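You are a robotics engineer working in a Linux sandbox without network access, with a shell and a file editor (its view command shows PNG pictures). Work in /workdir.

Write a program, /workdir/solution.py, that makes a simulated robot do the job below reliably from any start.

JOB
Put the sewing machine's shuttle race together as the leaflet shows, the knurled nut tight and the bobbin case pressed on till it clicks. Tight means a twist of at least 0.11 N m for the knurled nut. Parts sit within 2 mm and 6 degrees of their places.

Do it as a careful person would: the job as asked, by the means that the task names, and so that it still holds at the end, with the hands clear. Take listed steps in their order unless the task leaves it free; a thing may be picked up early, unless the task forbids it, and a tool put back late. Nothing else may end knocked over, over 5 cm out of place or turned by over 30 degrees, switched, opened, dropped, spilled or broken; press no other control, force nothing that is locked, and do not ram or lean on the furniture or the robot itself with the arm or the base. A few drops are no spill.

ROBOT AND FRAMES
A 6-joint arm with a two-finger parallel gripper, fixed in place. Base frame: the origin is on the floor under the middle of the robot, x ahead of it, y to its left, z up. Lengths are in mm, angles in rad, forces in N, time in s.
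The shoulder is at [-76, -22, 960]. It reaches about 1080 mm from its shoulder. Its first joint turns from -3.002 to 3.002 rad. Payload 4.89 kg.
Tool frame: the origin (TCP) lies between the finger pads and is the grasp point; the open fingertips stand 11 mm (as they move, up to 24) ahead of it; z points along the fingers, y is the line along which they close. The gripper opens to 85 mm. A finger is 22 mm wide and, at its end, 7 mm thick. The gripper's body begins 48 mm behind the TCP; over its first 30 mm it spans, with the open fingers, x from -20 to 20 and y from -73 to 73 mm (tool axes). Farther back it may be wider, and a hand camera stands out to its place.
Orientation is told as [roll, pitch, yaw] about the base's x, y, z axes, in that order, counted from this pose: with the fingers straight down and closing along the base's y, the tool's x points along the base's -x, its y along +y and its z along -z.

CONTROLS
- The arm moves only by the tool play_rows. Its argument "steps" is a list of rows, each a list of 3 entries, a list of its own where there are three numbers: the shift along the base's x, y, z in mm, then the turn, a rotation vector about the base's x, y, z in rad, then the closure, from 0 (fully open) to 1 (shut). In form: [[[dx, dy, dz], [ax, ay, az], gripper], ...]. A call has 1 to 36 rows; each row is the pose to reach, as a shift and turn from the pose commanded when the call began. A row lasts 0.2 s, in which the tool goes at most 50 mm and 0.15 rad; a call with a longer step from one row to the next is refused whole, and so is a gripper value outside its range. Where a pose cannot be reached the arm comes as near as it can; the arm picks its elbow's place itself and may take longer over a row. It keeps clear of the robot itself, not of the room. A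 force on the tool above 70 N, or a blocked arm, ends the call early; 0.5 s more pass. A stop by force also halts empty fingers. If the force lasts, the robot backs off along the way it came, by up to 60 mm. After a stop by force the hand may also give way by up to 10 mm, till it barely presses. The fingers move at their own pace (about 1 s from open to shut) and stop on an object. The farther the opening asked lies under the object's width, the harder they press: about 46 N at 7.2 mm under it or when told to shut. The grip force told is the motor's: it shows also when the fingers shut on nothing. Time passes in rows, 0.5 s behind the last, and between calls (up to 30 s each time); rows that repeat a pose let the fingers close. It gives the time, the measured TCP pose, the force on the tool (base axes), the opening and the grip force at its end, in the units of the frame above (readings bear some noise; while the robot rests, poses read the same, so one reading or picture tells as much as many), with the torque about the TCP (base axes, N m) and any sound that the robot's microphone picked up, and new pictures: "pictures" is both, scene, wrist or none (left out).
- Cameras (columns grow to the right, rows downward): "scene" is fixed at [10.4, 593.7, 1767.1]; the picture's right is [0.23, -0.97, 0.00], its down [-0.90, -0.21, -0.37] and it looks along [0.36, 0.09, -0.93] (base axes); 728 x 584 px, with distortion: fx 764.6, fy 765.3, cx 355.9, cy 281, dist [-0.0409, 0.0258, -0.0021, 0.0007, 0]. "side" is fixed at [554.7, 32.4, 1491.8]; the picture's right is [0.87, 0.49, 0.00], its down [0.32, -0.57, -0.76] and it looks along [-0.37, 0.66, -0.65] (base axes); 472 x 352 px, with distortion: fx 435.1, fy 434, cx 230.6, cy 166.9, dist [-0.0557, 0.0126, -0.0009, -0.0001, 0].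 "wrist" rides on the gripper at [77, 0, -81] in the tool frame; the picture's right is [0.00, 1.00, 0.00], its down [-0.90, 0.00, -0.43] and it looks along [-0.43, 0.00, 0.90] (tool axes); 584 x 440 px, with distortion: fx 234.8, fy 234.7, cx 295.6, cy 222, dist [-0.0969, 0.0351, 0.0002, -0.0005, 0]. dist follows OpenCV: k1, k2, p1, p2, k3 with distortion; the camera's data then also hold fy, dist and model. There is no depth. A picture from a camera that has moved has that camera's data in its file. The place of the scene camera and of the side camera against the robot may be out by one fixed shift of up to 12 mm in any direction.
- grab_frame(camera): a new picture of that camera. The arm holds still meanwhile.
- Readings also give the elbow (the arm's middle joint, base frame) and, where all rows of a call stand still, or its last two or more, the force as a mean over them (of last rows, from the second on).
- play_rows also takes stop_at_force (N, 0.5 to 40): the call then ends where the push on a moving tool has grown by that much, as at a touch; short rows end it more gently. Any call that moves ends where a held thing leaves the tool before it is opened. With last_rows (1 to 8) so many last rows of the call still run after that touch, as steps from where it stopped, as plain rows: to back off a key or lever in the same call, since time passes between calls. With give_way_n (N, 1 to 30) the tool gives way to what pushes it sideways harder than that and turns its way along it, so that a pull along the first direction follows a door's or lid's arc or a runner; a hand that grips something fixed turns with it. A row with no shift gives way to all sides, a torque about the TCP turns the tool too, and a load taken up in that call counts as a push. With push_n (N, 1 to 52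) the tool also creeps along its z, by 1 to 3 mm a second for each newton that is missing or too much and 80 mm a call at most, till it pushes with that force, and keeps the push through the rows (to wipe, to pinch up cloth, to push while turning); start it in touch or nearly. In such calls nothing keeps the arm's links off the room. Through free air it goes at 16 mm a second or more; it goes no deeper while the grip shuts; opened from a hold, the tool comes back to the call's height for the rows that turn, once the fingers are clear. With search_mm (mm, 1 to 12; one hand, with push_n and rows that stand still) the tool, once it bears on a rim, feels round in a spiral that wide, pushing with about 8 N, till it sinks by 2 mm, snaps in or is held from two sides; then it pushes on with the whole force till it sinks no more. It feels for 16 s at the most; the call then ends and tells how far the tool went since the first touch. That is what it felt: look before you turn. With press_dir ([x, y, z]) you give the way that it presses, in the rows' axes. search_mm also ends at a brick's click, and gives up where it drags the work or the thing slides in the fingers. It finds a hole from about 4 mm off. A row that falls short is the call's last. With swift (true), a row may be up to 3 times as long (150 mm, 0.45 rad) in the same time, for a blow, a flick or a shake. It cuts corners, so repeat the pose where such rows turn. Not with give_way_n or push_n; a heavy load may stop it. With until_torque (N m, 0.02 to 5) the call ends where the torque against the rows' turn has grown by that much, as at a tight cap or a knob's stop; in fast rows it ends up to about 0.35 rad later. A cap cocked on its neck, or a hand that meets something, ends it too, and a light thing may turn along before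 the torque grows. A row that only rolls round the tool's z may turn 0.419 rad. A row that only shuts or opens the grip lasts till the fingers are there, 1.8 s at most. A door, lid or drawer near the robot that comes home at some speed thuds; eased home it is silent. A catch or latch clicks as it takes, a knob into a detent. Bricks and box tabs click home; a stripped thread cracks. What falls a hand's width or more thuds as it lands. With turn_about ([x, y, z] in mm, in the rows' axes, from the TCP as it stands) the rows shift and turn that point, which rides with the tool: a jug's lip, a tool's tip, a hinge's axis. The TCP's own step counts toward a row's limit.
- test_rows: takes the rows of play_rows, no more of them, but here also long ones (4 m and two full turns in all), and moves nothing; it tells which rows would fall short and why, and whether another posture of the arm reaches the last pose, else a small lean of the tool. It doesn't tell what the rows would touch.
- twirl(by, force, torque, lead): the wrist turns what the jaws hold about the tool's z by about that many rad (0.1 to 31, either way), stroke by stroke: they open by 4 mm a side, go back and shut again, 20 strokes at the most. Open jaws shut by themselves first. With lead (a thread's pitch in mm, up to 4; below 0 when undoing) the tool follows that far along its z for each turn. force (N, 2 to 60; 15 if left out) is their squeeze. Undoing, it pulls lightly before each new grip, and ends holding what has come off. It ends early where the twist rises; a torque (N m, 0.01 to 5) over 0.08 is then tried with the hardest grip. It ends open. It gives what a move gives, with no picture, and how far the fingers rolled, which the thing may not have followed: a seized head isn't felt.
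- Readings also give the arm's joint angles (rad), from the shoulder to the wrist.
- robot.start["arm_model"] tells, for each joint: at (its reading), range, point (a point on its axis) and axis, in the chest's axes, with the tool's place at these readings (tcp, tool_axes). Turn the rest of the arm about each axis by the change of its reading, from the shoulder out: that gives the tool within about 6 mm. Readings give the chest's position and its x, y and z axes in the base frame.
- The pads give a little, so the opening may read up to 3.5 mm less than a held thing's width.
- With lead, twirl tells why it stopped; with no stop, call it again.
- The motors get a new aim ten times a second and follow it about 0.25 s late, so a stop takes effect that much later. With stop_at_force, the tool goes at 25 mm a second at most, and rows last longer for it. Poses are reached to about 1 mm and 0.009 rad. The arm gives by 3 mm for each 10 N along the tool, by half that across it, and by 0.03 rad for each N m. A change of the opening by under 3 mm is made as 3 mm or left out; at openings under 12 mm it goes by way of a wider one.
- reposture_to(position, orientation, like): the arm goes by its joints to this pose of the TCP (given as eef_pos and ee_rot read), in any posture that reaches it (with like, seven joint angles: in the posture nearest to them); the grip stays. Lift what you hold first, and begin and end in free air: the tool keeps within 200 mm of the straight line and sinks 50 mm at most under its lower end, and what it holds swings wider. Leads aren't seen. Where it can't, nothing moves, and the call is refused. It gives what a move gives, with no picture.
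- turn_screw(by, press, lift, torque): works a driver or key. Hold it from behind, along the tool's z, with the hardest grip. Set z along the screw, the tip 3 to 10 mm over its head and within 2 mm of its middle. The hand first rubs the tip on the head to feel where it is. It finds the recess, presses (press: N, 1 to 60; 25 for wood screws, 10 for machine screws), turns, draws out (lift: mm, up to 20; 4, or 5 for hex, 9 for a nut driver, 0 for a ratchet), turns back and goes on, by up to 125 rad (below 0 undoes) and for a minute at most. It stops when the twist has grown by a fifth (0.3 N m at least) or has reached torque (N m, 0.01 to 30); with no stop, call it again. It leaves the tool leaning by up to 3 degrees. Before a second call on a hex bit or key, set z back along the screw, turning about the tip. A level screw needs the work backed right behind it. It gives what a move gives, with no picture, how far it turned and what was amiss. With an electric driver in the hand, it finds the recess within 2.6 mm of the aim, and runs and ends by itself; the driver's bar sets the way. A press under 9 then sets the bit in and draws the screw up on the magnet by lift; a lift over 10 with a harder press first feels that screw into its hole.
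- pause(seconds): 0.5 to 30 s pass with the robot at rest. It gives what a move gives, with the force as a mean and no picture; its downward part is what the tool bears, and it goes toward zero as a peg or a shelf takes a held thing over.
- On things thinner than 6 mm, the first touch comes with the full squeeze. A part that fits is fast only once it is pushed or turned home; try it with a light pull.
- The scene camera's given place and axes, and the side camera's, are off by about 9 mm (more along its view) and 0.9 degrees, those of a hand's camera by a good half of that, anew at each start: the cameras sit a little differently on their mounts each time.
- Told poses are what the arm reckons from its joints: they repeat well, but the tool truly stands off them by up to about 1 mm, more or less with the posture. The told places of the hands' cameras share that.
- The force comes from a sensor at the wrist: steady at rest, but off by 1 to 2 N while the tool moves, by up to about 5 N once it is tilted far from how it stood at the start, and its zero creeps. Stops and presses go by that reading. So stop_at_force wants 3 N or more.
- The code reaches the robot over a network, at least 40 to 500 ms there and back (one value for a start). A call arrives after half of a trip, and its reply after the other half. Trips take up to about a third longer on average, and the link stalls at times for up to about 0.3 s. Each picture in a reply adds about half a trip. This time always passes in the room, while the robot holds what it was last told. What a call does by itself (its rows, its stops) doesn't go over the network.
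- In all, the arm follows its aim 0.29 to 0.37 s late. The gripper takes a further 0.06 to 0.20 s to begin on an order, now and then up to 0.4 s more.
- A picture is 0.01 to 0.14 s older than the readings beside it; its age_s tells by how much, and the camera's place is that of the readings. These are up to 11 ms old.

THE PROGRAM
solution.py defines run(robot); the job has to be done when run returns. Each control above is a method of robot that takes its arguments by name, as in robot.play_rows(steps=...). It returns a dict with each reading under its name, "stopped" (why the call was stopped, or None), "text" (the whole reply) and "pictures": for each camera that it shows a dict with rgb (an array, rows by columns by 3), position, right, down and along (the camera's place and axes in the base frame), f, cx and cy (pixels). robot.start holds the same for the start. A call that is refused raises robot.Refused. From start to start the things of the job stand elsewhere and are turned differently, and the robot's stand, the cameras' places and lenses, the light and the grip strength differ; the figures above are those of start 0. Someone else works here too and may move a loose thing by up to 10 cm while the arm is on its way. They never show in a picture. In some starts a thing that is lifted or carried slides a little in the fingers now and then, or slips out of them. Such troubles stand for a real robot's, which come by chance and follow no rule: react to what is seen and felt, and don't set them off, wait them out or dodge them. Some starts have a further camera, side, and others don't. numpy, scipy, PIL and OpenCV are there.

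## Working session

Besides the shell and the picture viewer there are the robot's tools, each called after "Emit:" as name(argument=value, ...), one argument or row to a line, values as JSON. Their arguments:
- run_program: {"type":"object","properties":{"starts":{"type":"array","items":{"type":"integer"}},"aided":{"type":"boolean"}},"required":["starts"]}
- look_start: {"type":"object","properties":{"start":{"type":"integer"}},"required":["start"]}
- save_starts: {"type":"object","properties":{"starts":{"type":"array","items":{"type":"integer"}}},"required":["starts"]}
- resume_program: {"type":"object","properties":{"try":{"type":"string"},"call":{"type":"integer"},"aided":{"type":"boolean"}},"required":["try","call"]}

Start 0 reads:
clock: 0.0
eef_pos: [-160.7, 537.1, 1091.0]
ee_rot: [0.0, 0.0, 0.0]
wrist_force: [0.0, 0.0, 0.0]
moment: [0.0, 0.0, 0.0]
width: 85.3
grip_force: 0.0
joint angles: [1.728, 0.178, 0.0, 1.508, 1.686, 1.571, 1.728]
elbow: [41.1, 73.0, 1377.8]
chest position: [-0.0, -0.2, 959.9]
chest axes: [[1.0, 0.0, 0.0], [0.0, 1.0, 0.0], [0.0, 0.0, 1.0]]
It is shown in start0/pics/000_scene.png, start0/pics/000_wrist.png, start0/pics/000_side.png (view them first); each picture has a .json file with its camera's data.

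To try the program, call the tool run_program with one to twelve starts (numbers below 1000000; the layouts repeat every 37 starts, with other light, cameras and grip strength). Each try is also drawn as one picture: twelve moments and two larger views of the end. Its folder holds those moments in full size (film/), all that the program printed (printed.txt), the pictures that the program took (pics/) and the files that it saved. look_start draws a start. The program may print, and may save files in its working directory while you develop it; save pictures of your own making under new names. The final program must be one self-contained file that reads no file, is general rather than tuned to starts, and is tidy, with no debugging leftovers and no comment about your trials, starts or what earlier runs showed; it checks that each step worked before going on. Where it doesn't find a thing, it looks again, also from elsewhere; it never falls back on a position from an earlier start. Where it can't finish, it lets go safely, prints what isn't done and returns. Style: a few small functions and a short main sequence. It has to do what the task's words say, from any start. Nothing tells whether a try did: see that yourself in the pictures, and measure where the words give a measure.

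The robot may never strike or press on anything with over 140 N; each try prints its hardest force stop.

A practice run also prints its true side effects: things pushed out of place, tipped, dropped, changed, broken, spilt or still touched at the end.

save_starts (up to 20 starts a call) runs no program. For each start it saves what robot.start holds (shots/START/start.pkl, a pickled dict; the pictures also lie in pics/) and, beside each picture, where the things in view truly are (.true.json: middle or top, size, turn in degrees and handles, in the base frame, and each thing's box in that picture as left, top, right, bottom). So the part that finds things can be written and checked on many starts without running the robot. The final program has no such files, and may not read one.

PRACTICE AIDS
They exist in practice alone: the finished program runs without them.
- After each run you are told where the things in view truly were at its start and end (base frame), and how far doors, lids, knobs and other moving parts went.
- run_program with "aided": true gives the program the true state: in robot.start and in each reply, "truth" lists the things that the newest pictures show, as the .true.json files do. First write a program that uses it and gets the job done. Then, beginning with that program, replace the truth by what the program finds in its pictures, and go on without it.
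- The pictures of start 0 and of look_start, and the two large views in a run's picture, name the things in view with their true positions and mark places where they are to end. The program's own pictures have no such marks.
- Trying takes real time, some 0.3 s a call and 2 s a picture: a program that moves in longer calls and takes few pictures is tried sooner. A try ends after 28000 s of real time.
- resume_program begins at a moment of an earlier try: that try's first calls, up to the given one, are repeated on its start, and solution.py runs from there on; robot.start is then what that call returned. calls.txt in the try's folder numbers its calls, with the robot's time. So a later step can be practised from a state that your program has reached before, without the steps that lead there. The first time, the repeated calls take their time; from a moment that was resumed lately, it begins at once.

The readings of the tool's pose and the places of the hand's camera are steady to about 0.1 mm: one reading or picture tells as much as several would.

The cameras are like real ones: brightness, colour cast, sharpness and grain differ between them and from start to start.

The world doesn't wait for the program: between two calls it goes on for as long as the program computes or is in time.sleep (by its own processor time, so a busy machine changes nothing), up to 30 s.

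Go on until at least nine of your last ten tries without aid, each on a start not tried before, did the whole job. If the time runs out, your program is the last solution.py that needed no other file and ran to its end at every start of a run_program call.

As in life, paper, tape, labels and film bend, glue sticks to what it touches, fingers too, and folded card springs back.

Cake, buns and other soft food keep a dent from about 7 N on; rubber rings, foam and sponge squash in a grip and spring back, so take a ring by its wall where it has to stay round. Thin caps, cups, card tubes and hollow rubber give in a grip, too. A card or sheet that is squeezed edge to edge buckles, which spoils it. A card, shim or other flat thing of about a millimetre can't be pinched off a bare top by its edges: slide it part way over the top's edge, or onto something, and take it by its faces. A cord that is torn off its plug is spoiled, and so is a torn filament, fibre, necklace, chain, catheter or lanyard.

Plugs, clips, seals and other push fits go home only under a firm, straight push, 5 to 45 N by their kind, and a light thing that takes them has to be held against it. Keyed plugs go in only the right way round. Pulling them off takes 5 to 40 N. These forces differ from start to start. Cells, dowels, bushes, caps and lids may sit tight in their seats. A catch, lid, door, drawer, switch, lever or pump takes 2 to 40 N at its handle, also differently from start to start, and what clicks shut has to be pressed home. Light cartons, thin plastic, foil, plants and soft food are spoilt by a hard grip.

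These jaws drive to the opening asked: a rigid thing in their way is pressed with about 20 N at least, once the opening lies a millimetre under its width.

```bash
cd /workdir; ls -laR . | head -50; nproc; free -g; python3 -c "import cv2, numpy, scipy; print(cv2.__version__, numpy.__version__, scipy.__version__)"
```

```text
.:
total 16
drwxr-xr-x  4 agent agent 4096 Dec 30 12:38 .
drwxr-xr-x 22 root  root  4096 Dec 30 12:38 ..
drwxr-xr-x  2 agent agent 4096 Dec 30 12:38 pics
drwxr-xr-x  3 agent agent 4096 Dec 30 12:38 start0

./pics:
total 8
drwxr-xr-x 2 agent agent 4096 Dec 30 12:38 .
drwxr-xr-x 4 agent agent 4096 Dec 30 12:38 ..

./start0:
total 12
drwxr-xr-x 3 agent agent 4096 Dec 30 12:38 .
drwxr-xr-x 4 agent agent 4096 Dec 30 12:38 ..
drwxr-xr-x 2 agent agent 4096 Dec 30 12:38 pics

./start0/pics:
total 1148
drwxr-xr-x 2 agent agent   4096 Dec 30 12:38 .
drwxr-xr-x 3 agent agent   4096 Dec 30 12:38 ..
-rw-r--r-- 1 agent agent    273 Jan  1  1970 000_scene.json
-rw-r--r-- 1 agent agent 590840 Jan  1  1970 000_scene.png
-rw-r--r-- 1 agent agent    274 Jan  1  1970 000_side.json
-rw-r--r-- 1 agent agent 231488 Jan  1  1970 000_side.png
-rw-r--r-- 1 agent agent    271 Jan  1  1970 000_wrist.json
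-rw-r--r-- 1 agent agent 324408 Jan  1  1970 000_wrist.png
2
               total        used        free      shared  buff/cache   available
Mem:               3           0           3           0           0           3
Swap:              0           0           0
4.12.0 2.3.5 1.16.1
```

View /workdir/start0/pics/000_scene.png

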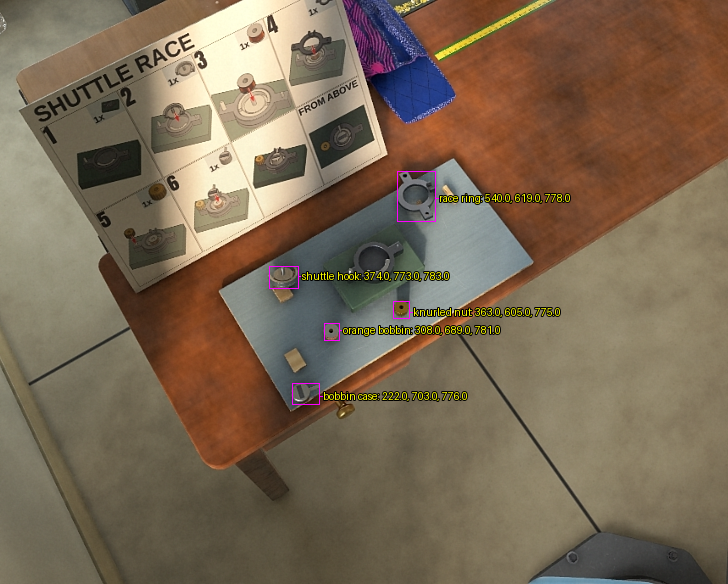

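View /workdir/start0/pics/000_wrist.png

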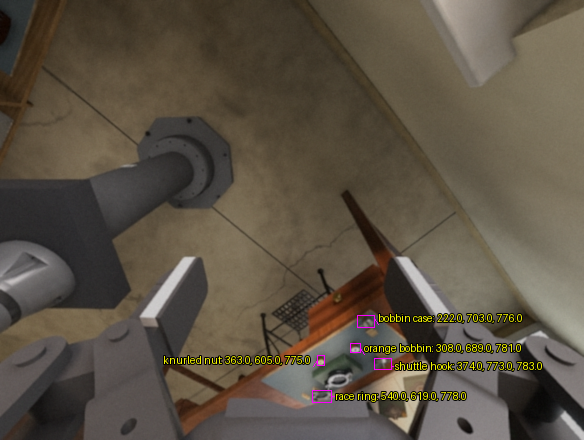

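View /workdir/start0/pics/000_side.png

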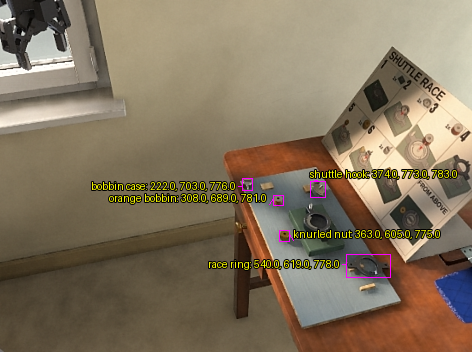

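Emit:
save_starts(
  starts=[0,1,2,3,4,5,6,7,8,9,10,11,12,13,14,15,16,17,18,19],
)

```text
shots/0: start.pkl, pics/000_scene.true.json, pics/000_wrist.true.json, pics/000_side.true.json
shots/1: start.pkl, pics/000_scene.true.json, pics/000_wrist.true.json, pics/000_side.true.json
shots/2: start.pkl, pics/000_scene.true.json, pics/000_wrist.true.json, pics/000_side.true.json
shots/3: start.pkl, pics/000_scene.true.json, pics/000_wrist.true.json, pics/000_side.true.json
shots/4: start.pkl, pics/000_scene.true.json, pics/000_wrist.true.json, pics/000_side.true.json
shots/5: start.pkl, pics/000_scene.true.json, pics/000_wrist.true.json, pics/000_side.true.json
shots/6: start.pkl, pics/000_scene.true.json, pics/000_wrist.true.json, pics/000_side.true.json
shots/7: start.pkl, pics/000_scene.true.json, pics/000_wrist.true.json, pics/000_side.true.json
shots/8: start.pkl, pics/000_scene.true.json, pics/000_wrist.true.json, pics/000_side.true.json
shots/9: start.pkl, pics/000_scene.true.json, pics/000_wrist.true.json, pics/000_side.true.json
shots/10: start.pkl, pics/000_scene.true.json, pics/000_wrist.true.json, pics/000_side.true.json
shots/11: start.pkl, pics/000_scene.true.json, pics/000_wrist.true.json, pics/000_side.true.json
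shots/12: start.pkl, pics/000_scene.true.json, pics/000_wrist.true.json, pics/000_side.true.json
shots/13: start.pkl, pics/000_scene.true.json, pics/000_wrist.true.json, pics/000_side.true.json
shots/14: start.pkl, pics/000_scene.true.json, pics/000_wrist.true.json, pics/000_side.true.json
shots/15: start.pkl, pics/000_scene.true.json, pics/000_wrist.true.json, pics/000_side.true.json
shots/16: start.pkl, pics/000_scene.true.json, pics/000_wrist.true.json, pics/000_side.true.json
shots/17: start.pkl, pics/000_scene.true.json, pics/000_wrist.true.json, pics/000_side.true.json
shots/18: start.pkl, pics/000_scene.true.json, pics/000_wrist.true.json, pics/000_side.true.json
shots/19: start.pkl, pics/000_scene.true.json, pics/000_wrist.true.json, pics/000_side.true.json
```

```bash
cd /workdir; cat start0/pics/*.json; ls shots shots/0 shots/0/pics; cat shots/0/pics/*scene*.true.json
```

```text
{"position": [10.4, 593.7, 1767.1], "right": [0.2276, -0.9738, 0.0], "down": [-0.9034, -0.2112, -0.3733], "along": [0.3635, 0.085, -0.9277], "f": 764.6, "cx": 355.9, "cy": 281.0, "fy": 765.3, "dist": [-0.0409, 0.0258, -0.0021, 0.0007, 0], "model": "radial", "age_s": 0.084}{"position": [554.7, 32.4, 1491.8], "right": [0.8695, 0.4939, 0.0], "down": [0.3229, -0.5686, -0.7566], "along": [-0.3736, 0.6579, -0.6539], "f": 435.1, "cx": 230.6, "cy": 166.9, "fy": 434.0, "dist": [-0.0557, 0.0126, -0.0009, -0.0001, 0], "model": "radial", "age_s": 0.104}{"position": [-237.8, 537.7, 1171.5], "right": [0.0, 1.0, -0.0007], "down": [0.9028, 0.0003, 0.4301], "along": [0.4301, -0.0007, -0.9028], "f": 234.8, "cx": 295.6, "cy": 222.0, "fy": 234.7, "dist": [-0.0969, 0.0351, 0.0002, -0.0005, 0], "model": "radial", "age_s": 0.102}shots:
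0
1
10
11
12
13
14
15
16
17
18
19
2
3
4
5
6
7
8
9

shots/0:
pics
start.pkl

shots/0/pics:
000_scene.json
000_scene.png
000_scene.true.json
000_side.json
000_side.png
000_side.true.json
000_wrist.json
000_wrist.png
000_wrist.true.json
{"time_s": 0.0, "things": [{"name": "shuttle hook", "centre": [374.0, 773.0, 783.0], "size": [42.0, 34.0, 21.0], "yaw": 126.0, "tilt": 26, "foot_top_z": [764.0, 803.0], "box": [269, 266, 298, 288]}, {"name": "orange bobbin", "centre": [308.0, 689.0, 781.0], "size": [20.0, 20.0, 12.0], "yaw": -45.0, "tilt": 0, "foot_top_z": [775.0, 787.0], "box": [324, 323, 339, 340]}, {"name": "race ring", "centre": [540.0, 619.0, 778.0], "size": [90.0, 56.0, 12.0], "yaw": -144.0, "tilt": 10, "foot_top_z": [763.0, 792.0], "box": [397, 171, 435, 221]}, {"name": "knurled nut", "centre": [363.0, 605.0, 775.0], "size": [20.0, 20.0, 16.0], "yaw": 165.0, "tilt": 0, "foot_top_z": [767.0, 783.0], "box": [393, 301, 409, 318]}, {"name": "bobbin case", "centre": [222.0, 703.0, 776.0], "size": [25.0, 38.0, 17.0], "yaw": -147.0, "tilt": 0, "foot_top_z": [767.0, 784.0], "box": [292, 383, 319, 404]}]}
```

```bash
cd /workdir; python3 -c "
import pickle, json
s=pickle.load(open('shots/0/start.pkl','rb'))
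for k,v in s.items():
    if k=='pictures':
        for c,p in v.items(): print(c,{a:(b if a!='rgb' else b.shape) for a,b in p.items()})
    else: print(k,v)
for i in range(20):
    s=pickle.load(open(f'shots/{i}/start.pkl','rb'))
    print(i,s['eef_pos'],s['ee_rot'],list(s['pictures']), s['pictures']['scene']['position'], s['pictures']['scene']['rgb'].shape, s['pictures']['scene']['f'], s['pictures']['wrist']['f'], s['pictures']['wrist']['rgb'].shape)
    for t in json.load(open(f'shots/{i}/pics/000_scene.true.json'))['things']: print('    ',t)
"
mkdir -p v; python3 -c "
import cv2
im=cv2.imread('shots/0/pics/000_scene.png')
cv2.imwrite('v/a.png',cv2.resize(im[0:300,10:400],None,fx=3.5,fy=3.5,interpolation=cv2.INTER_CUBIC))
cv2.imwrite('v/b.png',cv2.resize(im[150:420,210:540],None,fx=4,fy=4,interpolation=cv2.INTER_CUBIC))
"
```

```text
stopped None
text clock: 0.0
eef_pos: [-160.7, 537.1, 1091.0]
ee_rot: [0.0, 0.0, 0.0]
wrist_force: [0.0, 0.0, 0.0]
moment: [0.0, 0.0, 0.0]
width: 85.3
grip_force: 0.0
joint angles: [1.728, 0.178, 0.0, 1.508, 1.686, 1.571, 1.728]
elbow: [41.1, 73.0, 1377.8]
chest position: [-0.0, -0.2, 959.9]
chest axes: [[1.0, 0.0, 0.0], [0.0, 1.0, 0.0], [0.0, 0.0, 1.0]]
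clock 0.0
eef_pos [-160.7, 537.1, 1091.0]
ee_rot [0.0, 0.0, 0.0]
wrist_force [0.0, 0.0, 0.0]
moment [0.0, 0.0, 0.0]
width 85.3
grip_force 0.0
joint angles [1.728, 0.178, 0.0, 1.508, 1.686, 1.571, 1.728]
elbow [41.1, 73.0, 1377.8]
chest position [-0.0, -0.2, 959.9]
chest axes [[1.0, 0.0, 0.0], [0.0, 1.0, 0.0], [0.0, 0.0, 1.0]]
scene {'position': array([  10.4,  593.7, 1767.1]), 'right': array([ 0.2276, -0.9738,  0.    ]), 'down': array([-0.9034, -0.2112, -0.3733]), 'along': array([ 0.3635,  0.085 , -0.9277]), 'f': 764.6, 'cx': 355.9, 'cy': 281.0, 'fy': 765.3, 'dist': array([-0.0409,  0.0258, -0.0021,  0.0007,  0.    ]), 'model': 'radial', 'age_s': 0.084, 'rgb': (584, 728, 3)}
wrist {'position': array([-237.8,  537.7, 1171.5]), 'right': array([ 0.e+00,  1.e+00, -7.e-04]), 'down': array([9.028e-01, 3.000e-04, 4.301e-01]), 'along': array([ 4.301e-01, -7.000e-04, -9.028e-01]), 'f': 234.8, 'cx': 295.6, 'cy': 222.0, 'fy': 234.7, 'dist': array([-0.0969,  0.0351,  0.0002, -0.0005,  0.    ]), 'model': 'radial', 'age_s': 0.102, 'rgb': (440, 584, 3)}
side {'position': array([ 554.7,   32.4, 1491.8]), 'right': array([0.8695, 0.4939, 0.    ]), 'down': array([ 0.3229, -0.5686, -0.7566]), 'along': array([-0.3736,  0.6579, -0.6539]), 'f': 435.1, 'cx': 230.6, 'cy': 166.9, 'fy': 434.0, 'dist': array([-0.0557,  0.0126, -0.0009, -0.0001,  0.    ]), 'model': 'radial', 'age_s': 0.104, 'rgb': (352, 472, 3)}
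arm_model {'at': [1.72735, 0.17855, 0.0, 1.50796, 1.68669, 1.5708, 1.72753], 'range': [[-2.96706, 2.96706], [-1.65806, 1.95477], [0.0, 0.0], [0.03491, 2.86234], [-1.15192, 4.76475], [-2.96706, 2.96706], [-3.05433, 3.05433]], 'point': [[60.0, 0.0, 0.0], [-76.3, -21.5, 0.0], [-76.3, -21.5, 0.0], [41.3, 73.5, 418.2], [-19.4, 458.1, 373.0], [-144.9, 438.3, 373.0], [-160.5, 537.1, 273.0]], 'axis': [[0.0, 0.0, 1.0], [-0.9878, -0.156, 0.0], [0.0, 0.0, 0.0], [-0.9878, -0.156, 0.0], [0.9878, 0.156, 0.0], [0.156, -0.9878, -0.0002], [-0.0001, 0.0002, -1.0]], 'slides': [False, False, False, False, False, False, False], 'tcp': [-160.5, 537.1, 131.0], 'tool_axes': [[-1.0, 0.0001, 0.0001], [0.0001, 1.0, 0.0002], [-0.0001, 0.0002, -1.0]]}
0 [-160.7, 537.1, 1091.0] [0.0, 0.0, 0.0] ['scene', 'wrist', 'side'] [  10.4  593.7 1767.1] (584, 728, 3) 764.6 234.8 (440, 584, 3)
     {'name': 'shuttle hook', 'centre': [374.0, 773.0, 783.0], 'size': [42.0, 34.0, 21.0], 'yaw': 126.0, 'tilt': 26, 'foot_top_z': [764.0, 803.0], 'box': [269, 266, 298, 288]}
     {'name': 'orange bobbin', 'centre': [308.0, 689.0, 781.0], 'size': [20.0, 20.0, 12.0], 'yaw': -45.0, 'tilt': 0, 'foot_top_z': [775.0, 787.0], 'box': [324, 323, 339, 340]}
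     {'name': 'race ring', 'centre': [540.0, 619.0, 778.0], 'size': [90.0, 56.0, 12.0], 'yaw': -144.0, 'tilt': 10, 'foot_top_z': [763.0, 792.0], 'box': [397, 171, 435, 221]}
     {'name': 'knurled nut', 'centre': [363.0, 605.0, 775.0], 'size': [20.0, 20.0, 16.0], 'yaw': 165.0, 'tilt': 0, 'foot_top_z': [767.0, 783.0], 'box': [393, 301, 409, 318]}
     {'name': 'bobbin case', 'centre': [222.0, 703.0, 776.0], 'size': [25.0, 38.0, 17.0], 'yaw': -147.0, 'tilt': 0, 'foot_top_z': [767.0, 784.0], 'box': [292, 383, 319, 404]}
1 [475.3, 332.5, 1100.4] [0.0, 0.0, 0.0] ['scene', 'wrist', 'side'] [ 592.1   71.5 1770.5] (584, 728, 3) 739.9 234.8 (440, 584, 3)
     {'name': 'shuttle hook', 'centre': [807.0, 185.0, 777.0], 'size': [42.0, 34.0, 21.0], 'yaw': -178.0, 'tilt': 0, 'foot_top_z': [767.0, 788.0], 'box': [273, 286, 298, 317]}
     {'name': 'orange bobbin', 'centre': [855.0, 220.0, 781.0], 'size': [20.0, 20.0, 12.0], 'yaw': -90.0, 'tilt': 0, 'foot_top_z': [775.0, 787.0], 'box': [256, 256, 272, 272]}
     {'name': 'race ring', 'centre': [841.0, -105.0, 770.0], 'size': [90.0, 56.0, 12.0], 'yaw': 77.0, 'tilt': 7, 'foot_top_z': [757.0, 782.0], 'box': [464, 275, 527, 315]}
     {'name': 'knurled nut', 'centre': [813.0, -8.0, 775.0], 'size': [20.0, 20.0, 16.0], 'yaw': 30.0, 'tilt': 0, 'foot_top_z': [767.0, 783.0], 'box': [418, 300, 434, 316]}
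     {'name': 'bobbin case', 'centre': [967.0, 313.0, 776.0], 'size': [25.0, 38.0, 17.0], 'yaw': 132.0, 'tilt': 0, 'foot_top_z': [767.0, 784.0], 'box': [197, 172, 217, 195]}
2 [442.8, 225.5, 1017.3] [0.0, 0.0, -0.002] ['scene', 'wrist', 'side'] [ 273.2  484.6 1707.3] (584, 728, 3) 717.3 234.8 (440, 584, 3)
     {'name': 'shuttle hook', 'centre': [680.0, 427.0, 777.0], 'size': [42.0, 34.0, 21.0], 'yaw': 23.0, 'tilt': 0, 'foot_top_z': [767.0, 788.0], 'box': [459, 230, 484, 260]}
     {'name': 'orange bobbin', 'centre': [484.0, 654.0, 781.0], 'size': [20.0, 20.0, 12.0], 'yaw': -45.0, 'tilt': 0, 'foot_top_z': [775.0, 787.0], 'box': [269, 327, 285, 344]}
     {'name': 'race ring', 'centre': [770.0, 506.0, 771.0], 'size': [90.0, 56.0, 12.0], 'yaw': -137.0, 'tilt': 15, 'foot_top_z': [758.0, 785.0], 'box': [411, 154, 450, 205]}
     {'name': 'knurled nut', 'centre': [589.0, 500.0, 775.0], 'size': [20.0, 20.0, 16.0], 'yaw': 1.0, 'tilt': 0, 'foot_top_z': [767.0, 783.0], 'box': [399, 283, 414, 300]}
     {'name': 'bobbin case', 'centre': [379.0, 744.0, 767.0], 'size': [25.0, 38.0, 17.0], 'yaw': -125.0, 'tilt': 180, 'foot_top_z': [758.0, 775.0], 'box': [178, 382, 204, 407]}
3 [195.7, 468.1, 1034.1] [0.0, 0.0, 0.0] ['scene', 'wrist', 'side'] [ 269.   494.3 1725.2] (584, 728, 3) 741.0 234.8 (440, 584, 3)
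     {'name': 'shuttle hook', 'centre': [484.0, 586.0, 777.0], 'size': [42.0, 34.0, 21.0], 'yaw': -57.0, 'tilt': 0, 'foot_top_z': [767.0, 788.0], 'box': [402, 289, 435, 318]}
     {'name': 'orange bobbin', 'centre': [378.0, 760.0, 781.0], 'size': [20.0, 20.0, 12.0], 'yaw': -45.0, 'tilt': 0, 'foot_top_z': [775.0, 787.0], 'box': [257, 259, 274, 276]}
     {'name': 'race ring', 'centre': [402.0, 685.0, 773.0], 'size': [90.0, 56.0, 12.0], 'yaw': -48.0, 'tilt': 0, 'foot_top_z': [767.0, 779.0], 'box': [285, 273, 355, 318]}
     {'name': 'knurled nut', 'centre': [621.0, 539.0, 766.0], 'size': [20.0, 20.0, 16.0], 'yaw': -129.0, 'tilt': 0, 'foot_top_z': [758.0, 774.0], 'box': [507, 247, 524, 264]}
     {'name': 'bobbin case', 'centre': [257.0, 855.0, 767.0], 'size': [25.0, 38.0, 17.0], 'yaw': 149.0, 'tilt': 0, 'foot_top_z': [758.0, 775.0], 'box': [138, 271, 159, 300]}
4 [525.5, 226.1, 1050.1] [0.0, -0.002, 0.0] ['scene', 'wrist', 'side'] [ 318.3  412.2 1726.9] (584, 728, 3) 674.4 234.8 (440, 584, 3)
     {'name': 'shuttle hook', 'centre': [320.0, 699.0, 777.0], 'size': [42.0, 34.0, 21.0], 'yaw': 63.0, 'tilt': 0, 'foot_top_z': [767.0, 788.0], 'box': [171, 300, 197, 329]}
     {'name': 'orange bobbin', 'centre': [414.0, 654.0, 781.0], 'size': [20.0, 20.0, 12.0], 'yaw': -45.0, 'tilt': 0, 'foot_top_z': [775.0, 787.0], 'box': [240, 269, 255, 285]}
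     {'name': 'race ring', 'centre': [565.0, 452.0, 773.0], 'size': [90.0, 56.0, 12.0], 'yaw': 166.0, 'tilt': 0, 'foot_top_z': [767.0, 779.0], 'box': [399, 246, 449, 294]}
     {'name': 'knurled nut', 'centre': [748.0, 468.0, 766.0], 'size': [20.0, 20.0, 16.0], 'yaw': 137.0, 'tilt': 0, 'foot_top_z': [758.0, 774.0], 'box': [471, 158, 487, 173]}
     {'name': 'bobbin case', 'centre': [397.0, 832.0, 767.0], 'size': [25.0, 38.0, 17.0], 'yaw': -11.0, 'tilt': 180, 'foot_top_z': [758.0, 775.0], 'box': [131, 211, 154, 234]}
5 [310.3, 330.4, 1109.4] [0.002, -0.003, -0.002] ['scene', 'wrist', 'side'] [ 134.1  448.2 1710.1] (584, 728, 3) 673.4 234.8 (440, 584, 3)
     {'name': 'shuttle hook', 'centre': [416.0, 439.0, 777.0], 'size': [42.0, 34.0, 21.0], 'yaw': -107.0, 'tilt': 0, 'foot_top_z': [767.0, 788.0], 'box': [409, 331, 437, 357]}
     {'name': 'orange bobbin', 'centre': [343.0, 583.0, 781.0], 'size': [20.0, 20.0, 12.0], 'yaw': -45.0, 'tilt': 0, 'foot_top_z': [775.0, 787.0], 'box': [305, 346, 319, 362]}
     {'name': 'race ring', 'centre': [525.0, 390.0, 773.0], 'size': [90.0, 56.0, 12.0], 'yaw': 179.0, 'tilt': 0, 'foot_top_z': [767.0, 779.0], 'box': [459, 261, 498, 317]}
     {'name': 'knurled nut', 'centre': [683.0, 505.0, 766.0], 'size': [20.0, 20.0, 16.0], 'yaw': 35.0, 'tilt': 0, 'foot_top_z': [758.0, 774.0], 'box': [430, 169, 445, 185]}
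     {'name': 'bobbin case', 'centre': [516.0, 588.0, 776.0], 'size': [25.0, 38.0, 17.0], 'yaw': -131.0, 'tilt': 0, 'foot_top_z': [767.0, 784.0], 'box': [340, 242, 363, 260]}
     {'name': 'shuttle race block', 'centre': [449.0, 548.0, 792.0], 'size': [120.0, 80.0, 51.0], 'yaw': -45.0, 'tilt': 0, 'foot_top_z': [767.0, 818.0], 'box': [313, 257, 410, 338]}
     {'name': 'shuttle race work board', 'centre': [442.0, 541.0, 768.0], 'size': [400.0, 200.0, 20.0], 'yaw': -45.0, 'tilt': 0, 'foot_top_z': [758.0, 778.0], 'box': [213, 200, 514, 424]}
6 [153.1, 573.8, 1115.6] [0.0, 0.0, 0.0] ['scene', 'wrist', 'side'] [ 330.   342.4 1678.7] (584, 728, 3) 731.6 234.8 (440, 584, 3)
     {'name': 'shuttle hook', 'centre': [752.0, 617.0, 768.0], 'size': [42.0, 34.0, 21.0], 'yaw': 78.0, 'tilt': 0, 'foot_top_z': [758.0, 779.0], 'box': [472, 179, 497, 208]}
     {'name': 'orange bobbin', 'centre': [449.0, 689.0, 781.0], 'size': [20.0, 20.0, 12.0], 'yaw': -45.0, 'tilt': 0, 'foot_top_z': [775.0, 787.0], 'box': [269, 260, 286, 278]}
     {'name': 'race ring', 'centre': [421.0, 778.0, 773.0], 'size': [90.0, 56.0, 12.0], 'yaw': -6.0, 'tilt': 0, 'foot_top_z': [767.0, 779.0], 'box': [194, 214, 257, 254]}
     {'name': 'knurled nut', 'centre': [636.0, 486.0, 775.0], 'size': [20.0, 20.0, 16.0], 'yaw': -134.0, 'tilt': 0, 'foot_top_z': [767.0, 783.0], 'box': [474, 300, 492, 317]}
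     {'name': 'bobbin case', 'centre': [664.0, 685.0, 767.0], 'size': [25.0, 38.0, 17.0], 'yaw': 162.0, 'tilt': 0, 'foot_top_z': [758.0, 775.0], 'box': [397, 177, 414, 203]}
7 [260.8, 449.8, 1030.3] [0.0, -0.002, 0.002] ['scene', 'wrist', 'side'] [ 120.2  540.8 1695.4] (584, 728, 3) 703.2 234.8 (440, 584, 3)
     {'name': 'shuttle hook', 'centre': [522.0, 711.0, 768.0], 'size': [42.0, 34.0, 21.0], 'yaw': -53.0, 'tilt': 0, 'foot_top_z': [758.0, 779.0], 'box': [395, 193, 425, 216]}
     {'name': 'orange bobbin', 'centre': [307.0, 690.0, 781.0], 'size': [20.0, 20.0, 12.0], 'yaw': -45.0, 'tilt': 0, 'foot_top_z': [775.0, 787.0], 'box': [331, 323, 347, 340]}
     {'name': 'race ring', 'centre': [564.0, 519.0, 773.0], 'size': [90.0, 56.0, 12.0], 'yaw': 166.0, 'tilt': 12, 'foot_top_z': [756.0, 790.0], 'box': [519, 227, 565, 270]}
     {'name': 'knurled nut', 'centre': [435.0, 728.0, 775.0], 'size': [20.0, 20.0, 16.0], 'yaw': 115.0, 'tilt': 0, 'foot_top_z': [767.0, 783.0], 'box': [359, 233, 374, 250]}
     {'name': 'bobbin case', 'centre': [224.0, 783.0, 767.0], 'size': [25.0, 38.0, 17.0], 'yaw': 118.0, 'tilt': 0, 'foot_top_z': [758.0, 775.0], 'box': [237, 333, 258, 361]}
     {'name': 'shuttle race block', 'centre': [413.0, 654.0, 792.0], 'size': [120.0, 80.0, 51.0], 'yaw': -45.0, 'tilt': 0, 'foot_top_z': [767.0, 818.0], 'box': [355, 245, 454, 320]}
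     {'name': 'shuttle race work board', 'centre': [406.0, 647.0, 768.0], 'size': [400.0, 200.0, 20.0], 'yaw': -45.0, 'tilt': 0, 'foot_top_z': [758.0, 778.0], 'box': [249, 199, 567, 394]}
8 [559.4, 249.3, 1024.5] [0.0, 0.0, 0.0] ['scene', 'wrist', 'side'] [ 186.1  431.1 1693. ] (584, 728, 3) 643.7 234.8 (440, 584, 3)
     {'name': 'shuttle hook', 'centre': [281.0, 805.0, 768.0], 'size': [42.0, 34.0, 21.0], 'yaw': 0.0, 'tilt': 0, 'foot_top_z': [758.0, 779.0], 'box': [143, 332, 167, 360]}
     {'name': 'orange bobbin', 'centre': [378.0, 689.0, 781.0], 'size': [20.0, 20.0, 12.0], 'yaw': -45.0, 'tilt': 0, 'foot_top_z': [775.0, 787.0], 'box': [244, 308, 258, 323]}
     {'name': 'race ring', 'centre': [706.0, 556.0, 769.0], 'size': [90.0, 56.0, 12.0], 'yaw': -139.0, 'tilt': 10, 'foot_top_z': [757.0, 780.0], 'box': [399, 151, 434, 199]}
     {'name': 'knurled nut', 'centre': [686.0, 625.0, 766.0], 'size': [20.0, 20.0, 16.0], 'yaw': -14.0, 'tilt': 0, 'foot_top_z': [758.0, 774.0], 'box': [367, 161, 379, 175]}
     {'name': 'bobbin case', 'centre': [476.0, 785.0, 776.0], 'size': [25.0, 38.0, 17.0], 'yaw': 55.0, 'tilt': 0, 'foot_top_z': [767.0, 784.0], 'box': [214, 227, 239, 245]}
9 [290.6, 445.9, 1013.2] [0.0, 0.0, 0.0] ['scene', 'wrist', 'side'] [ 253.7  508.8 1658.7] (584, 728, 3) 725.3 234.8 (440, 584, 3)
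     {'name': 'shuttle hook', 'centre': [372.0, 787.0, 768.0], 'size': [42.0, 34.0, 21.0], 'yaw': -14.0, 'tilt': 0, 'foot_top_z': [758.0, 779.0], 'box': [238, 212, 271, 240]}
     {'name': 'orange bobbin', 'centre': [414.0, 654.0, 781.0], 'size': [20.0, 20.0, 12.0], 'yaw': -45.0, 'tilt': 0, 'foot_top_z': [775.0, 787.0], 'box': [341, 261, 358, 279]}
     {'name': 'race ring', 'centre': [578.0, 685.0, 773.0], 'size': [90.0, 56.0, 12.0], 'yaw': -39.0, 'tilt': 0, 'foot_top_z': [767.0, 779.0], 'box': [386, 147, 455, 190]}
     {'name': 'knurled nut', 'centre': [431.0, 752.0, 775.0], 'size': [20.0, 20.0, 16.0], 'yaw': -5.0, 'tilt': 0, 'foot_top_z': [767.0, 783.0], 'box': [296, 200, 313, 219]}
     {'name': 'bobbin case', 'centre': [484.0, 548.0, 776.0], 'size': [25.0, 38.0, 17.0], 'yaw': 133.0, 'tilt': 0, 'foot_top_z': [767.0, 784.0], 'box': [439, 273, 460, 304]}
     {'name': 'shuttle race block', 'centre': [520.0, 619.0, 792.0], 'size': [120.0, 80.0, 51.0], 'yaw': -45.0, 'tilt': 0, 'foot_top_z': [767.0, 818.0], 'box': [380, 199, 477, 264]}
     {'name': 'shuttle race work board', 'centre': [513.0, 612.0, 768.0], 'size': [400.0, 200.0, 20.0], 'yaw': -45.0, 'tilt': 0, 'foot_top_z': [758.0, 778.0], 'box': [270, 167, 588, 322]}
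10 [349.9, 451.9, 1081.6] [0.0, 0.0, -0.002] ['scene', 'wrist', 'side'] [ 119.   593.1 1690.3] (584, 728, 3) 747.8 234.8 (440, 584, 3)
     {'name': 'shuttle hook', 'centre': [440.0, 745.0, 777.0], 'size': [42.0, 34.0, 21.0], 'yaw': 165.0, 'tilt': 0, 'foot_top_z': [767.0, 788.0], 'box': [282, 231, 309, 262]}
     {'name': 'orange bobbin', 'centre': [343.0, 654.0, 781.0], 'size': [20.0, 20.0, 12.0], 'yaw': -45.0, 'tilt': 0, 'foot_top_z': [775.0, 787.0], 'box': [341, 320, 357, 339]}
     {'name': 'race ring', 'centre': [607.0, 455.0, 769.0], 'size': [90.0, 56.0, 12.0], 'yaw': 92.0, 'tilt': 8, 'foot_top_z': [756.0, 782.0], 'box': [497, 155, 562, 193]}
     {'name': 'knurled nut', 'centre': [494.0, 725.0, 767.0], 'size': [20.0, 20.0, 16.0], 'yaw': 137.0, 'tilt': 90, 'foot_top_z': [754.0, 780.0], 'box': [310, 205, 327, 222]}
     {'name': 'bobbin case', 'centre': [352.0, 793.0, 776.0], 'size': [25.0, 38.0, 17.0], 'yaw': -8.0, 'tilt': 0, 'foot_top_z': [767.0, 784.0], 'box': [229, 295, 258, 317]}
     {'name': 'shuttle race block', 'centre': [449.0, 619.0, 792.0], 'size': [120.0, 80.0, 51.0], 'yaw': -45.0, 'tilt': 0, 'foot_top_z': [767.0, 818.0], 'box': [337, 208, 448, 307]}
     {'name': 'shuttle race work board', 'centre': [442.0, 612.0, 768.0], 'size': [400.0, 200.0, 20.0], 'yaw': -45.0, 'tilt': 0, 'foot_top_z': [758.0, 778.0], 'box': [226, 133, 546, 416]}
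11 [617.8, -42.8, 1069.7] [0.0, -0.002, 0.0] ['scene', 'wrist', 'side'] [ 645.5   27.1 1715.8] (584, 728, 3) 764.6 234.8 (440, 584, 3)
     {'name': 'shuttle hook', 'centre': [966.0, 176.0, 777.0], 'size': [42.0, 34.0, 21.0], 'yaw': -110.0, 'tilt': 0, 'foot_top_z': [767.0, 788.0], 'box': [224, 192, 256, 219]}
     {'name': 'orange bobbin', 'centre': [855.0, 120.0, 781.0], 'size': [20.0, 20.0, 12.0], 'yaw': -90.0, 'tilt': 0, 'foot_top_z': [775.0, 787.0], 'box': [277, 275, 295, 293]}
     {'name': 'race ring', 'centre': [887.0, -201.0, 769.0], 'size': [90.0, 56.0, 12.0], 'yaw': -8.0, 'tilt': 11, 'foot_top_z': [757.0, 781.0], 'box': [511, 212, 553, 280]}
     {'name': 'knurled nut', 'centre': [879.0, -140.0, 775.0], 'size': [20.0, 20.0, 16.0], 'yaw': 139.0, 'tilt': 0, 'foot_top_z': [767.0, 783.0], 'box': [480, 244, 497, 261]}
     {'name': 'bobbin case', 'centre': [874.0, 229.0, 767.0], 'size': [25.0, 38.0, 17.0], 'yaw': 147.0, 'tilt': 0, 'foot_top_z': [758.0, 775.0], 'box': [187, 265, 215, 286]}
     {'name': 'shuttle race block', 'centre': [905.0, 20.0, 792.0], 'size': [120.0, 80.0, 51.0], 'yaw': -90.0, 'tilt': 0, 'foot_top_z': [767.0, 818.0], 'box': [313, 207, 411, 276]}
     {'name': 'shuttle race work board', 'centre': [895.0, 20.0, 768.0], 'size': [400.0, 200.0, 20.0], 'yaw': -90.0, 'tilt': 0, 'foot_top_z': [758.0, 778.0], 'box': [208, 169, 525, 339]}
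12 [88.7, 547.2, 1059.1] [-0.002, 0.002, 0.0] ['scene', 'wrist', 'side'] [  96.8  592.3 1693.5] (584, 728, 3) 610.0 234.8 (440, 584, 3)
     {'name': 'shuttle hook', 'centre': [201.0, 782.0, 768.0], 'size': [42.0, 34.0, 21.0], 'yaw': 16.0, 'tilt': 0, 'foot_top_z': [758.0, 779.0], 'box': [247, 335, 270, 362]}
     {'name': 'orange bobbin', 'centre': [308.0, 689.0, 781.0], 'size': [20.0, 20.0, 12.0], 'yaw': -45.0, 'tilt': 0, 'foot_top_z': [775.0, 787.0], 'box': [330, 290, 344, 305]}
     {'name': 'race ring', 'centre': [573.0, 612.0, 773.0], 'size': [90.0, 56.0, 12.0], 'yaw': 162.0, 'tilt': 0, 'foot_top_z': [767.0, 779.0], 'box': [413, 140, 450, 186]}
     {'name': 'knurled nut', 'centre': [460.0, 766.0, 767.0], 'size': [20.0, 20.0, 16.0], 'yaw': -52.0, 'tilt': 90, 'foot_top_z': [754.0, 780.0], 'box': [314, 192, 328, 206]}
     {'name': 'bobbin case', 'centre': [436.0, 499.0, 776.0], 'size': [25.0, 38.0, 17.0], 'yaw': -123.0, 'tilt': 0, 'foot_top_z': [767.0, 784.0], 'box': [466, 248, 489, 268]}
     {'name': 'shuttle race block', 'centre': [414.0, 654.0, 792.0], 'size': [120.0, 80.0, 51.0], 'yaw': -45.0, 'tilt': 0, 'foot_top_z': [767.0, 818.0], 'box': [334, 204, 425, 282]}
     {'name': 'shuttle race work board', 'centre': [407.0, 647.0, 768.0], 'size': [400.0, 200.0, 20.0], 'yaw': -45.0, 'tilt': 0, 'foot_top_z': [758.0, 778.0], 'box': [242, 147, 523, 365]}
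13 [-89.9, 436.6, 1043.1] [0.0, 0.0, 0.0] ['scene', 'wrist', 'side'] [ 208.7  316.6 1742.6] (584, 728, 3) 690.0 234.8 (440, 584, 3)
     {'name': 'shuttle hook', 'centre': [232.0, 807.0, 768.0], 'size': [42.0, 34.0, 21.0], 'yaw': 127.0, 'tilt': 0, 'foot_top_z': [758.0, 779.0], 'box': [286, 179, 312, 202]}
     {'name': 'orange bobbin', 'centre': [272.0, 654.0, 781.0], 'size': [20.0, 20.0, 12.0], 'yaw': -45.0, 'tilt': 0, 'foot_top_z': [775.0, 787.0], 'box': [341, 260, 355, 276]}
     {'name': 'race ring', 'centre': [489.0, 518.0, 778.0], 'size': [90.0, 56.0, 12.0], 'yaw': -85.0, 'tilt': 9, 'foot_top_z': [764.0, 792.0], 'box': [497, 286, 536, 346]}
     {'name': 'knurled nut', 'centre': [335.0, 515.0, 775.0], 'size': [20.0, 20.0, 16.0], 'yaw': 126.0, 'tilt': 0, 'foot_top_z': [767.0, 783.0], 'box': [408, 338, 423, 354]}
     {'name': 'bobbin case', 'centre': [311.0, 713.0, 779.0], 'size': [25.0, 38.0, 17.0], 'yaw': -142.0, 'tilt': 26, 'foot_top_z': [763.0, 795.0], 'box': [351, 216, 374, 234]}
14 [471.9, 262.2, 1103.5] [0.0, -0.002, 0.002] ['scene', 'wrist', 'side'] [ 550.5  153.5 1745.8] (584, 728, 3) 764.6 234.8 (440, 584, 3)
     {'name': 'shuttle hook', 'centre': [898.0, 319.0, 768.0], 'size': [42.0, 34.0, 21.0], 'yaw': 2.0, 'tilt': 0, 'foot_top_z': [758.0, 779.0], 'box': [150, 304, 178, 335]}
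     {'name': 'orange bobbin', 'centre': [855.0, 170.0, 781.0], 'size': [20.0, 20.0, 12.0], 'yaw': -90.0, 'tilt': 0, 'foot_top_z': [775.0, 787.0], 'box': [271, 312, 287, 329]}
     {'name': 'race ring', 'centre': [945.0, -143.0, 771.0], 'size': [90.0, 56.0, 12.0], 'yaw': 126.0, 'tilt': 10, 'foot_top_z': [756.0, 786.0], 'box': [462, 188, 506, 235]}
     {'name': 'knurled nut', 'centre': [836.0, 59.0, 775.0], 'size': [20.0, 20.0, 16.0], 'yaw': -21.0, 'tilt': 0, 'foot_top_z': [767.0, 783.0], 'box': [357, 306, 373, 324]}
     {'name': 'bobbin case', 'centre': [807.0, 253.0, 776.0], 'size': [25.0, 38.0, 17.0], 'yaw': -108.0, 'tilt': 0, 'foot_top_z': [767.0, 784.0], 'box': [214, 356, 234, 388]}
15 [376.9, 313.4, 1113.4] [0.0, 0.0, 0.0] ['scene', 'wrist', 'side'] [ 539.3  -55.2 1769.4] (584, 728, 3) 721.0 234.8 (440, 584, 3)
     {'name': 'shuttle hook', 'centre': [937.0, -21.0, 782.0], 'size': [42.0, 34.0, 21.0], 'yaw': -157.0, 'tilt': 17, 'foot_top_z': [765.0, 799.0], 'box': [461, 306, 485, 334]}
     {'name': 'orange bobbin', 'centre': [855.0, 220.0, 781.0], 'size': [20.0, 20.0, 12.0], 'yaw': -90.0, 'tilt': 0, 'foot_top_z': [775.0, 787.0], 'box': [296, 276, 310, 291]}
     {'name': 'race ring', 'centre': [1000.0, 126.0, 772.0], 'size': [90.0, 56.0, 12.0], 'yaw': -90.0, 'tilt': 17, 'foot_top_z': [758.0, 786.0], 'box': [379, 226, 432, 260]}
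     {'name': 'knurled nut', 'centre': [870.0, -93.0, 767.0], 'size': [20.0, 20.0, 16.0], 'yaw': 1.0, 'tilt': 90, 'foot_top_z': [754.0, 780.0], 'box': [487, 377, 502, 394]}
     {'name': 'bobbin case', 'centre': [844.0, -3.0, 776.0], 'size': [25.0, 38.0, 17.0], 'yaw': 76.0, 'tilt': 0, 'foot_top_z': [767.0, 784.0], 'box': [420, 353, 442, 376]}
16 [229.5, 502.5, 1052.7] [0.0, 0.002, 0.004] ['scene', 'wrist', 'side'] [ 289.6  370.4 1717.5] (584, 728, 3) 764.6 234.8 (440, 584, 3)
     {'name': 'shuttle hook', 'centre': [440.0, 678.0, 777.0], 'size': [42.0, 34.0, 21.0], 'yaw': -30.0, 'tilt': 0, 'foot_top_z': [767.0, 788.0], 'box': [252, 204, 286, 231]}
     {'name': 'orange bobbin', 'centre': [343.0, 583.0, 781.0], 'size': [20.0, 20.0, 12.0], 'yaw': -45.0, 'tilt': 0, 'foot_top_z': [775.0, 787.0], 'box': [261, 310, 278, 328]}
     {'name': 'race ring', 'centre': [651.0, 493.0, 771.0], 'size': [90.0, 56.0, 12.0], 'yaw': 16.0, 'tilt': 9, 'foot_top_z': [756.0, 785.0], 'box': [459, 166, 503, 225]}
     {'name': 'knurled nut', 'centre': [620.0, 368.0, 766.0], 'size': [20.0, 20.0, 16.0], 'yaw': 79.0, 'tilt': 0, 'foot_top_z': [758.0, 774.0], 'box': [530, 264, 549, 281]}
     {'name': 'bobbin case', 'centre': [318.0, 653.0, 776.0], 'size': [25.0, 38.0, 17.0], 'yaw': 43.0, 'tilt': 0, 'foot_top_z': [767.0, 784.0], 'box': [201, 287, 233, 308]}
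     {'name': 'shuttle race block', 'centre': [449.0, 548.0, 792.0], 'size': [120.0, 80.0, 51.0], 'yaw': -45.0, 'tilt': 0, 'foot_top_z': [767.0, 818.0], 'box': [298, 242, 396, 311]}
     {'name': 'shuttle race work board', 'centre': [442.0, 541.0, 768.0], 'size': [400.0, 200.0, 20.0], 'yaw': -45.0, 'tilt': 0, 'foot_top_z': [758.0, 778.0], 'box': [192, 204, 510, 369]}
     {'name': 'left table drawer', 'centre': [362.0, 644.0, 666.0], 'handles': [[262.0, 545.0, 679.0]], 'moves': 'slides', 'axis': [-0.71, -0.71, 0.0], 'now': 0.0, 'shut_open': [0.0, 240.0], 'box': [248, 383, 269, 399]}
17 [504.4, 212.8, 1059.4] [-0.003, -0.002, 0.002] ['scene', 'wrist', 'side'] [ 478.4  281.5 1732.7] (584, 728, 3) 678.9 234.8 (440, 584, 3)
     {'name': 'shuttle hook', 'centre': [400.0, 626.0, 777.0], 'size': [42.0, 34.0, 21.0], 'yaw': -98.0, 'tilt': 0, 'foot_top_z': [767.0, 788.0], 'box': [334, 279, 358, 307]}
     {'name': 'orange bobbin', 'centre': [378.0, 689.0, 781.0], 'size': [20.0, 20.0, 12.0], 'yaw': -45.0, 'tilt': 0, 'foot_top_z': [775.0, 787.0], 'box': [334, 243, 348, 259]}
     {'name': 'race ring', 'centre': [612.0, 670.0, 770.0], 'size': [90.0, 56.0, 12.0], 'yaw': -41.0, 'tilt': 14, 'foot_top_z': [757.0, 784.0], 'box': [465, 272, 511, 322]}
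     {'name': 'knurled nut', 'centre': [533.0, 468.0, 775.0], 'size': [20.0, 20.0, 16.0], 'yaw': 177.0, 'tilt': 0, 'foot_top_z': [767.0, 783.0], 'box': [406, 406, 421, 422]}
     {'name': 'bobbin case', 'centre': [407.0, 795.0, 777.0], 'size': [25.0, 38.0, 17.0], 'yaw': 21.0, 'tilt': 90, 'foot_top_z': [760.0, 794.0], 'box': [362, 188, 387, 204]}
18 [612.5, 189.6, 1116.6] [0.0, 0.0, 0.0] ['scene', 'wrist', 'side'] [ 489.4  641.3 1798. ] (584, 728, 3) 683.5 234.8 (440, 584, 3)
     {'name': 'shuttle hook', 'centre': [440.0, 888.0, 777.0], 'size': [42.0, 34.0, 21.0], 'yaw': -68.0, 'tilt': 0, 'foot_top_z': [767.0, 788.0], 'box': [489, 256, 518, 280]}
     {'name': 'orange bobbin', 'centre': [413.0, 725.0, 781.0], 'size': [20.0, 20.0, 12.0], 'yaw': -45.0, 'tilt': 0, 'foot_top_z': [775.0, 787.0], 'box': [388, 257, 401, 272]}
     {'name': 'race ring', 'centre': [689.0, 650.0, 773.0], 'size': [90.0, 56.0, 12.0], 'yaw': -64.0, 'tilt': 20, 'foot_top_z': [753.0, 793.0], 'box': [341, 434, 395, 476]}
     {'name': 'knurled nut', 'centre': [577.0, 531.0, 775.0], 'size': [20.0, 20.0, 16.0], 'yaw': -11.0, 'tilt': 0, 'foot_top_z': [767.0, 783.0], 'box': [272, 385, 287, 399]}
     {'name': 'bobbin case', 'centre': [467.0, 612.0, 776.0], 'size': [25.0, 38.0, 17.0], 'yaw': -70.0, 'tilt': 0, 'foot_top_z': [767.0, 784.0], 'box': [313, 298, 331, 322]}
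19 [623.7, -60.7, 1083.5] [0.0, 0.0, 0.0] ['scene', 'wrist', 'side'] [ 664.1  258.7 1732.9] (584, 728, 3) 680.8 234.8 (440, 584, 3)
     {'name': 'shuttle hook', 'centre': [969.0, 56.0, 783.0], 'size': [42.0, 34.0, 21.0], 'yaw': -71.0, 'tilt': 20, 'foot_top_z': [765.0, 801.0], 'box': [400, 150, 428, 174]}
     {'name': 'orange bobbin', 'centre': [855.0, 270.0, 781.0], 'size': [20.0, 20.0, 12.0], 'yaw': -90.0, 'tilt': 0, 'foot_top_z': [775.0, 787.0], 'box': [290, 268, 305, 284]}
     {'name': 'race ring', 'centre': [860.0, 24.0, 773.0], 'size': [90.0, 56.0, 12.0], 'yaw': 130.0, 'tilt': 0, 'foot_top_z': [767.0, 779.0], 'box': [438, 195, 478, 251]}
     {'name': 'knurled nut', 'centre': [805.0, 287.0, 775.0], 'size': [20.0, 20.0, 16.0], 'yaw': -11.0, 'tilt': 0, 'foot_top_z': [767.0, 783.0], 'box': [289, 306, 305, 321]}
     {'name': 'bobbin case', 'centre': [827.0, 225.0, 776.0], 'size': [25.0, 38.0, 17.0], 'yaw': -43.0, 'tilt': 0, 'foot_top_z': [767.0, 784.0], 'box': [322, 278, 346, 297]}
```

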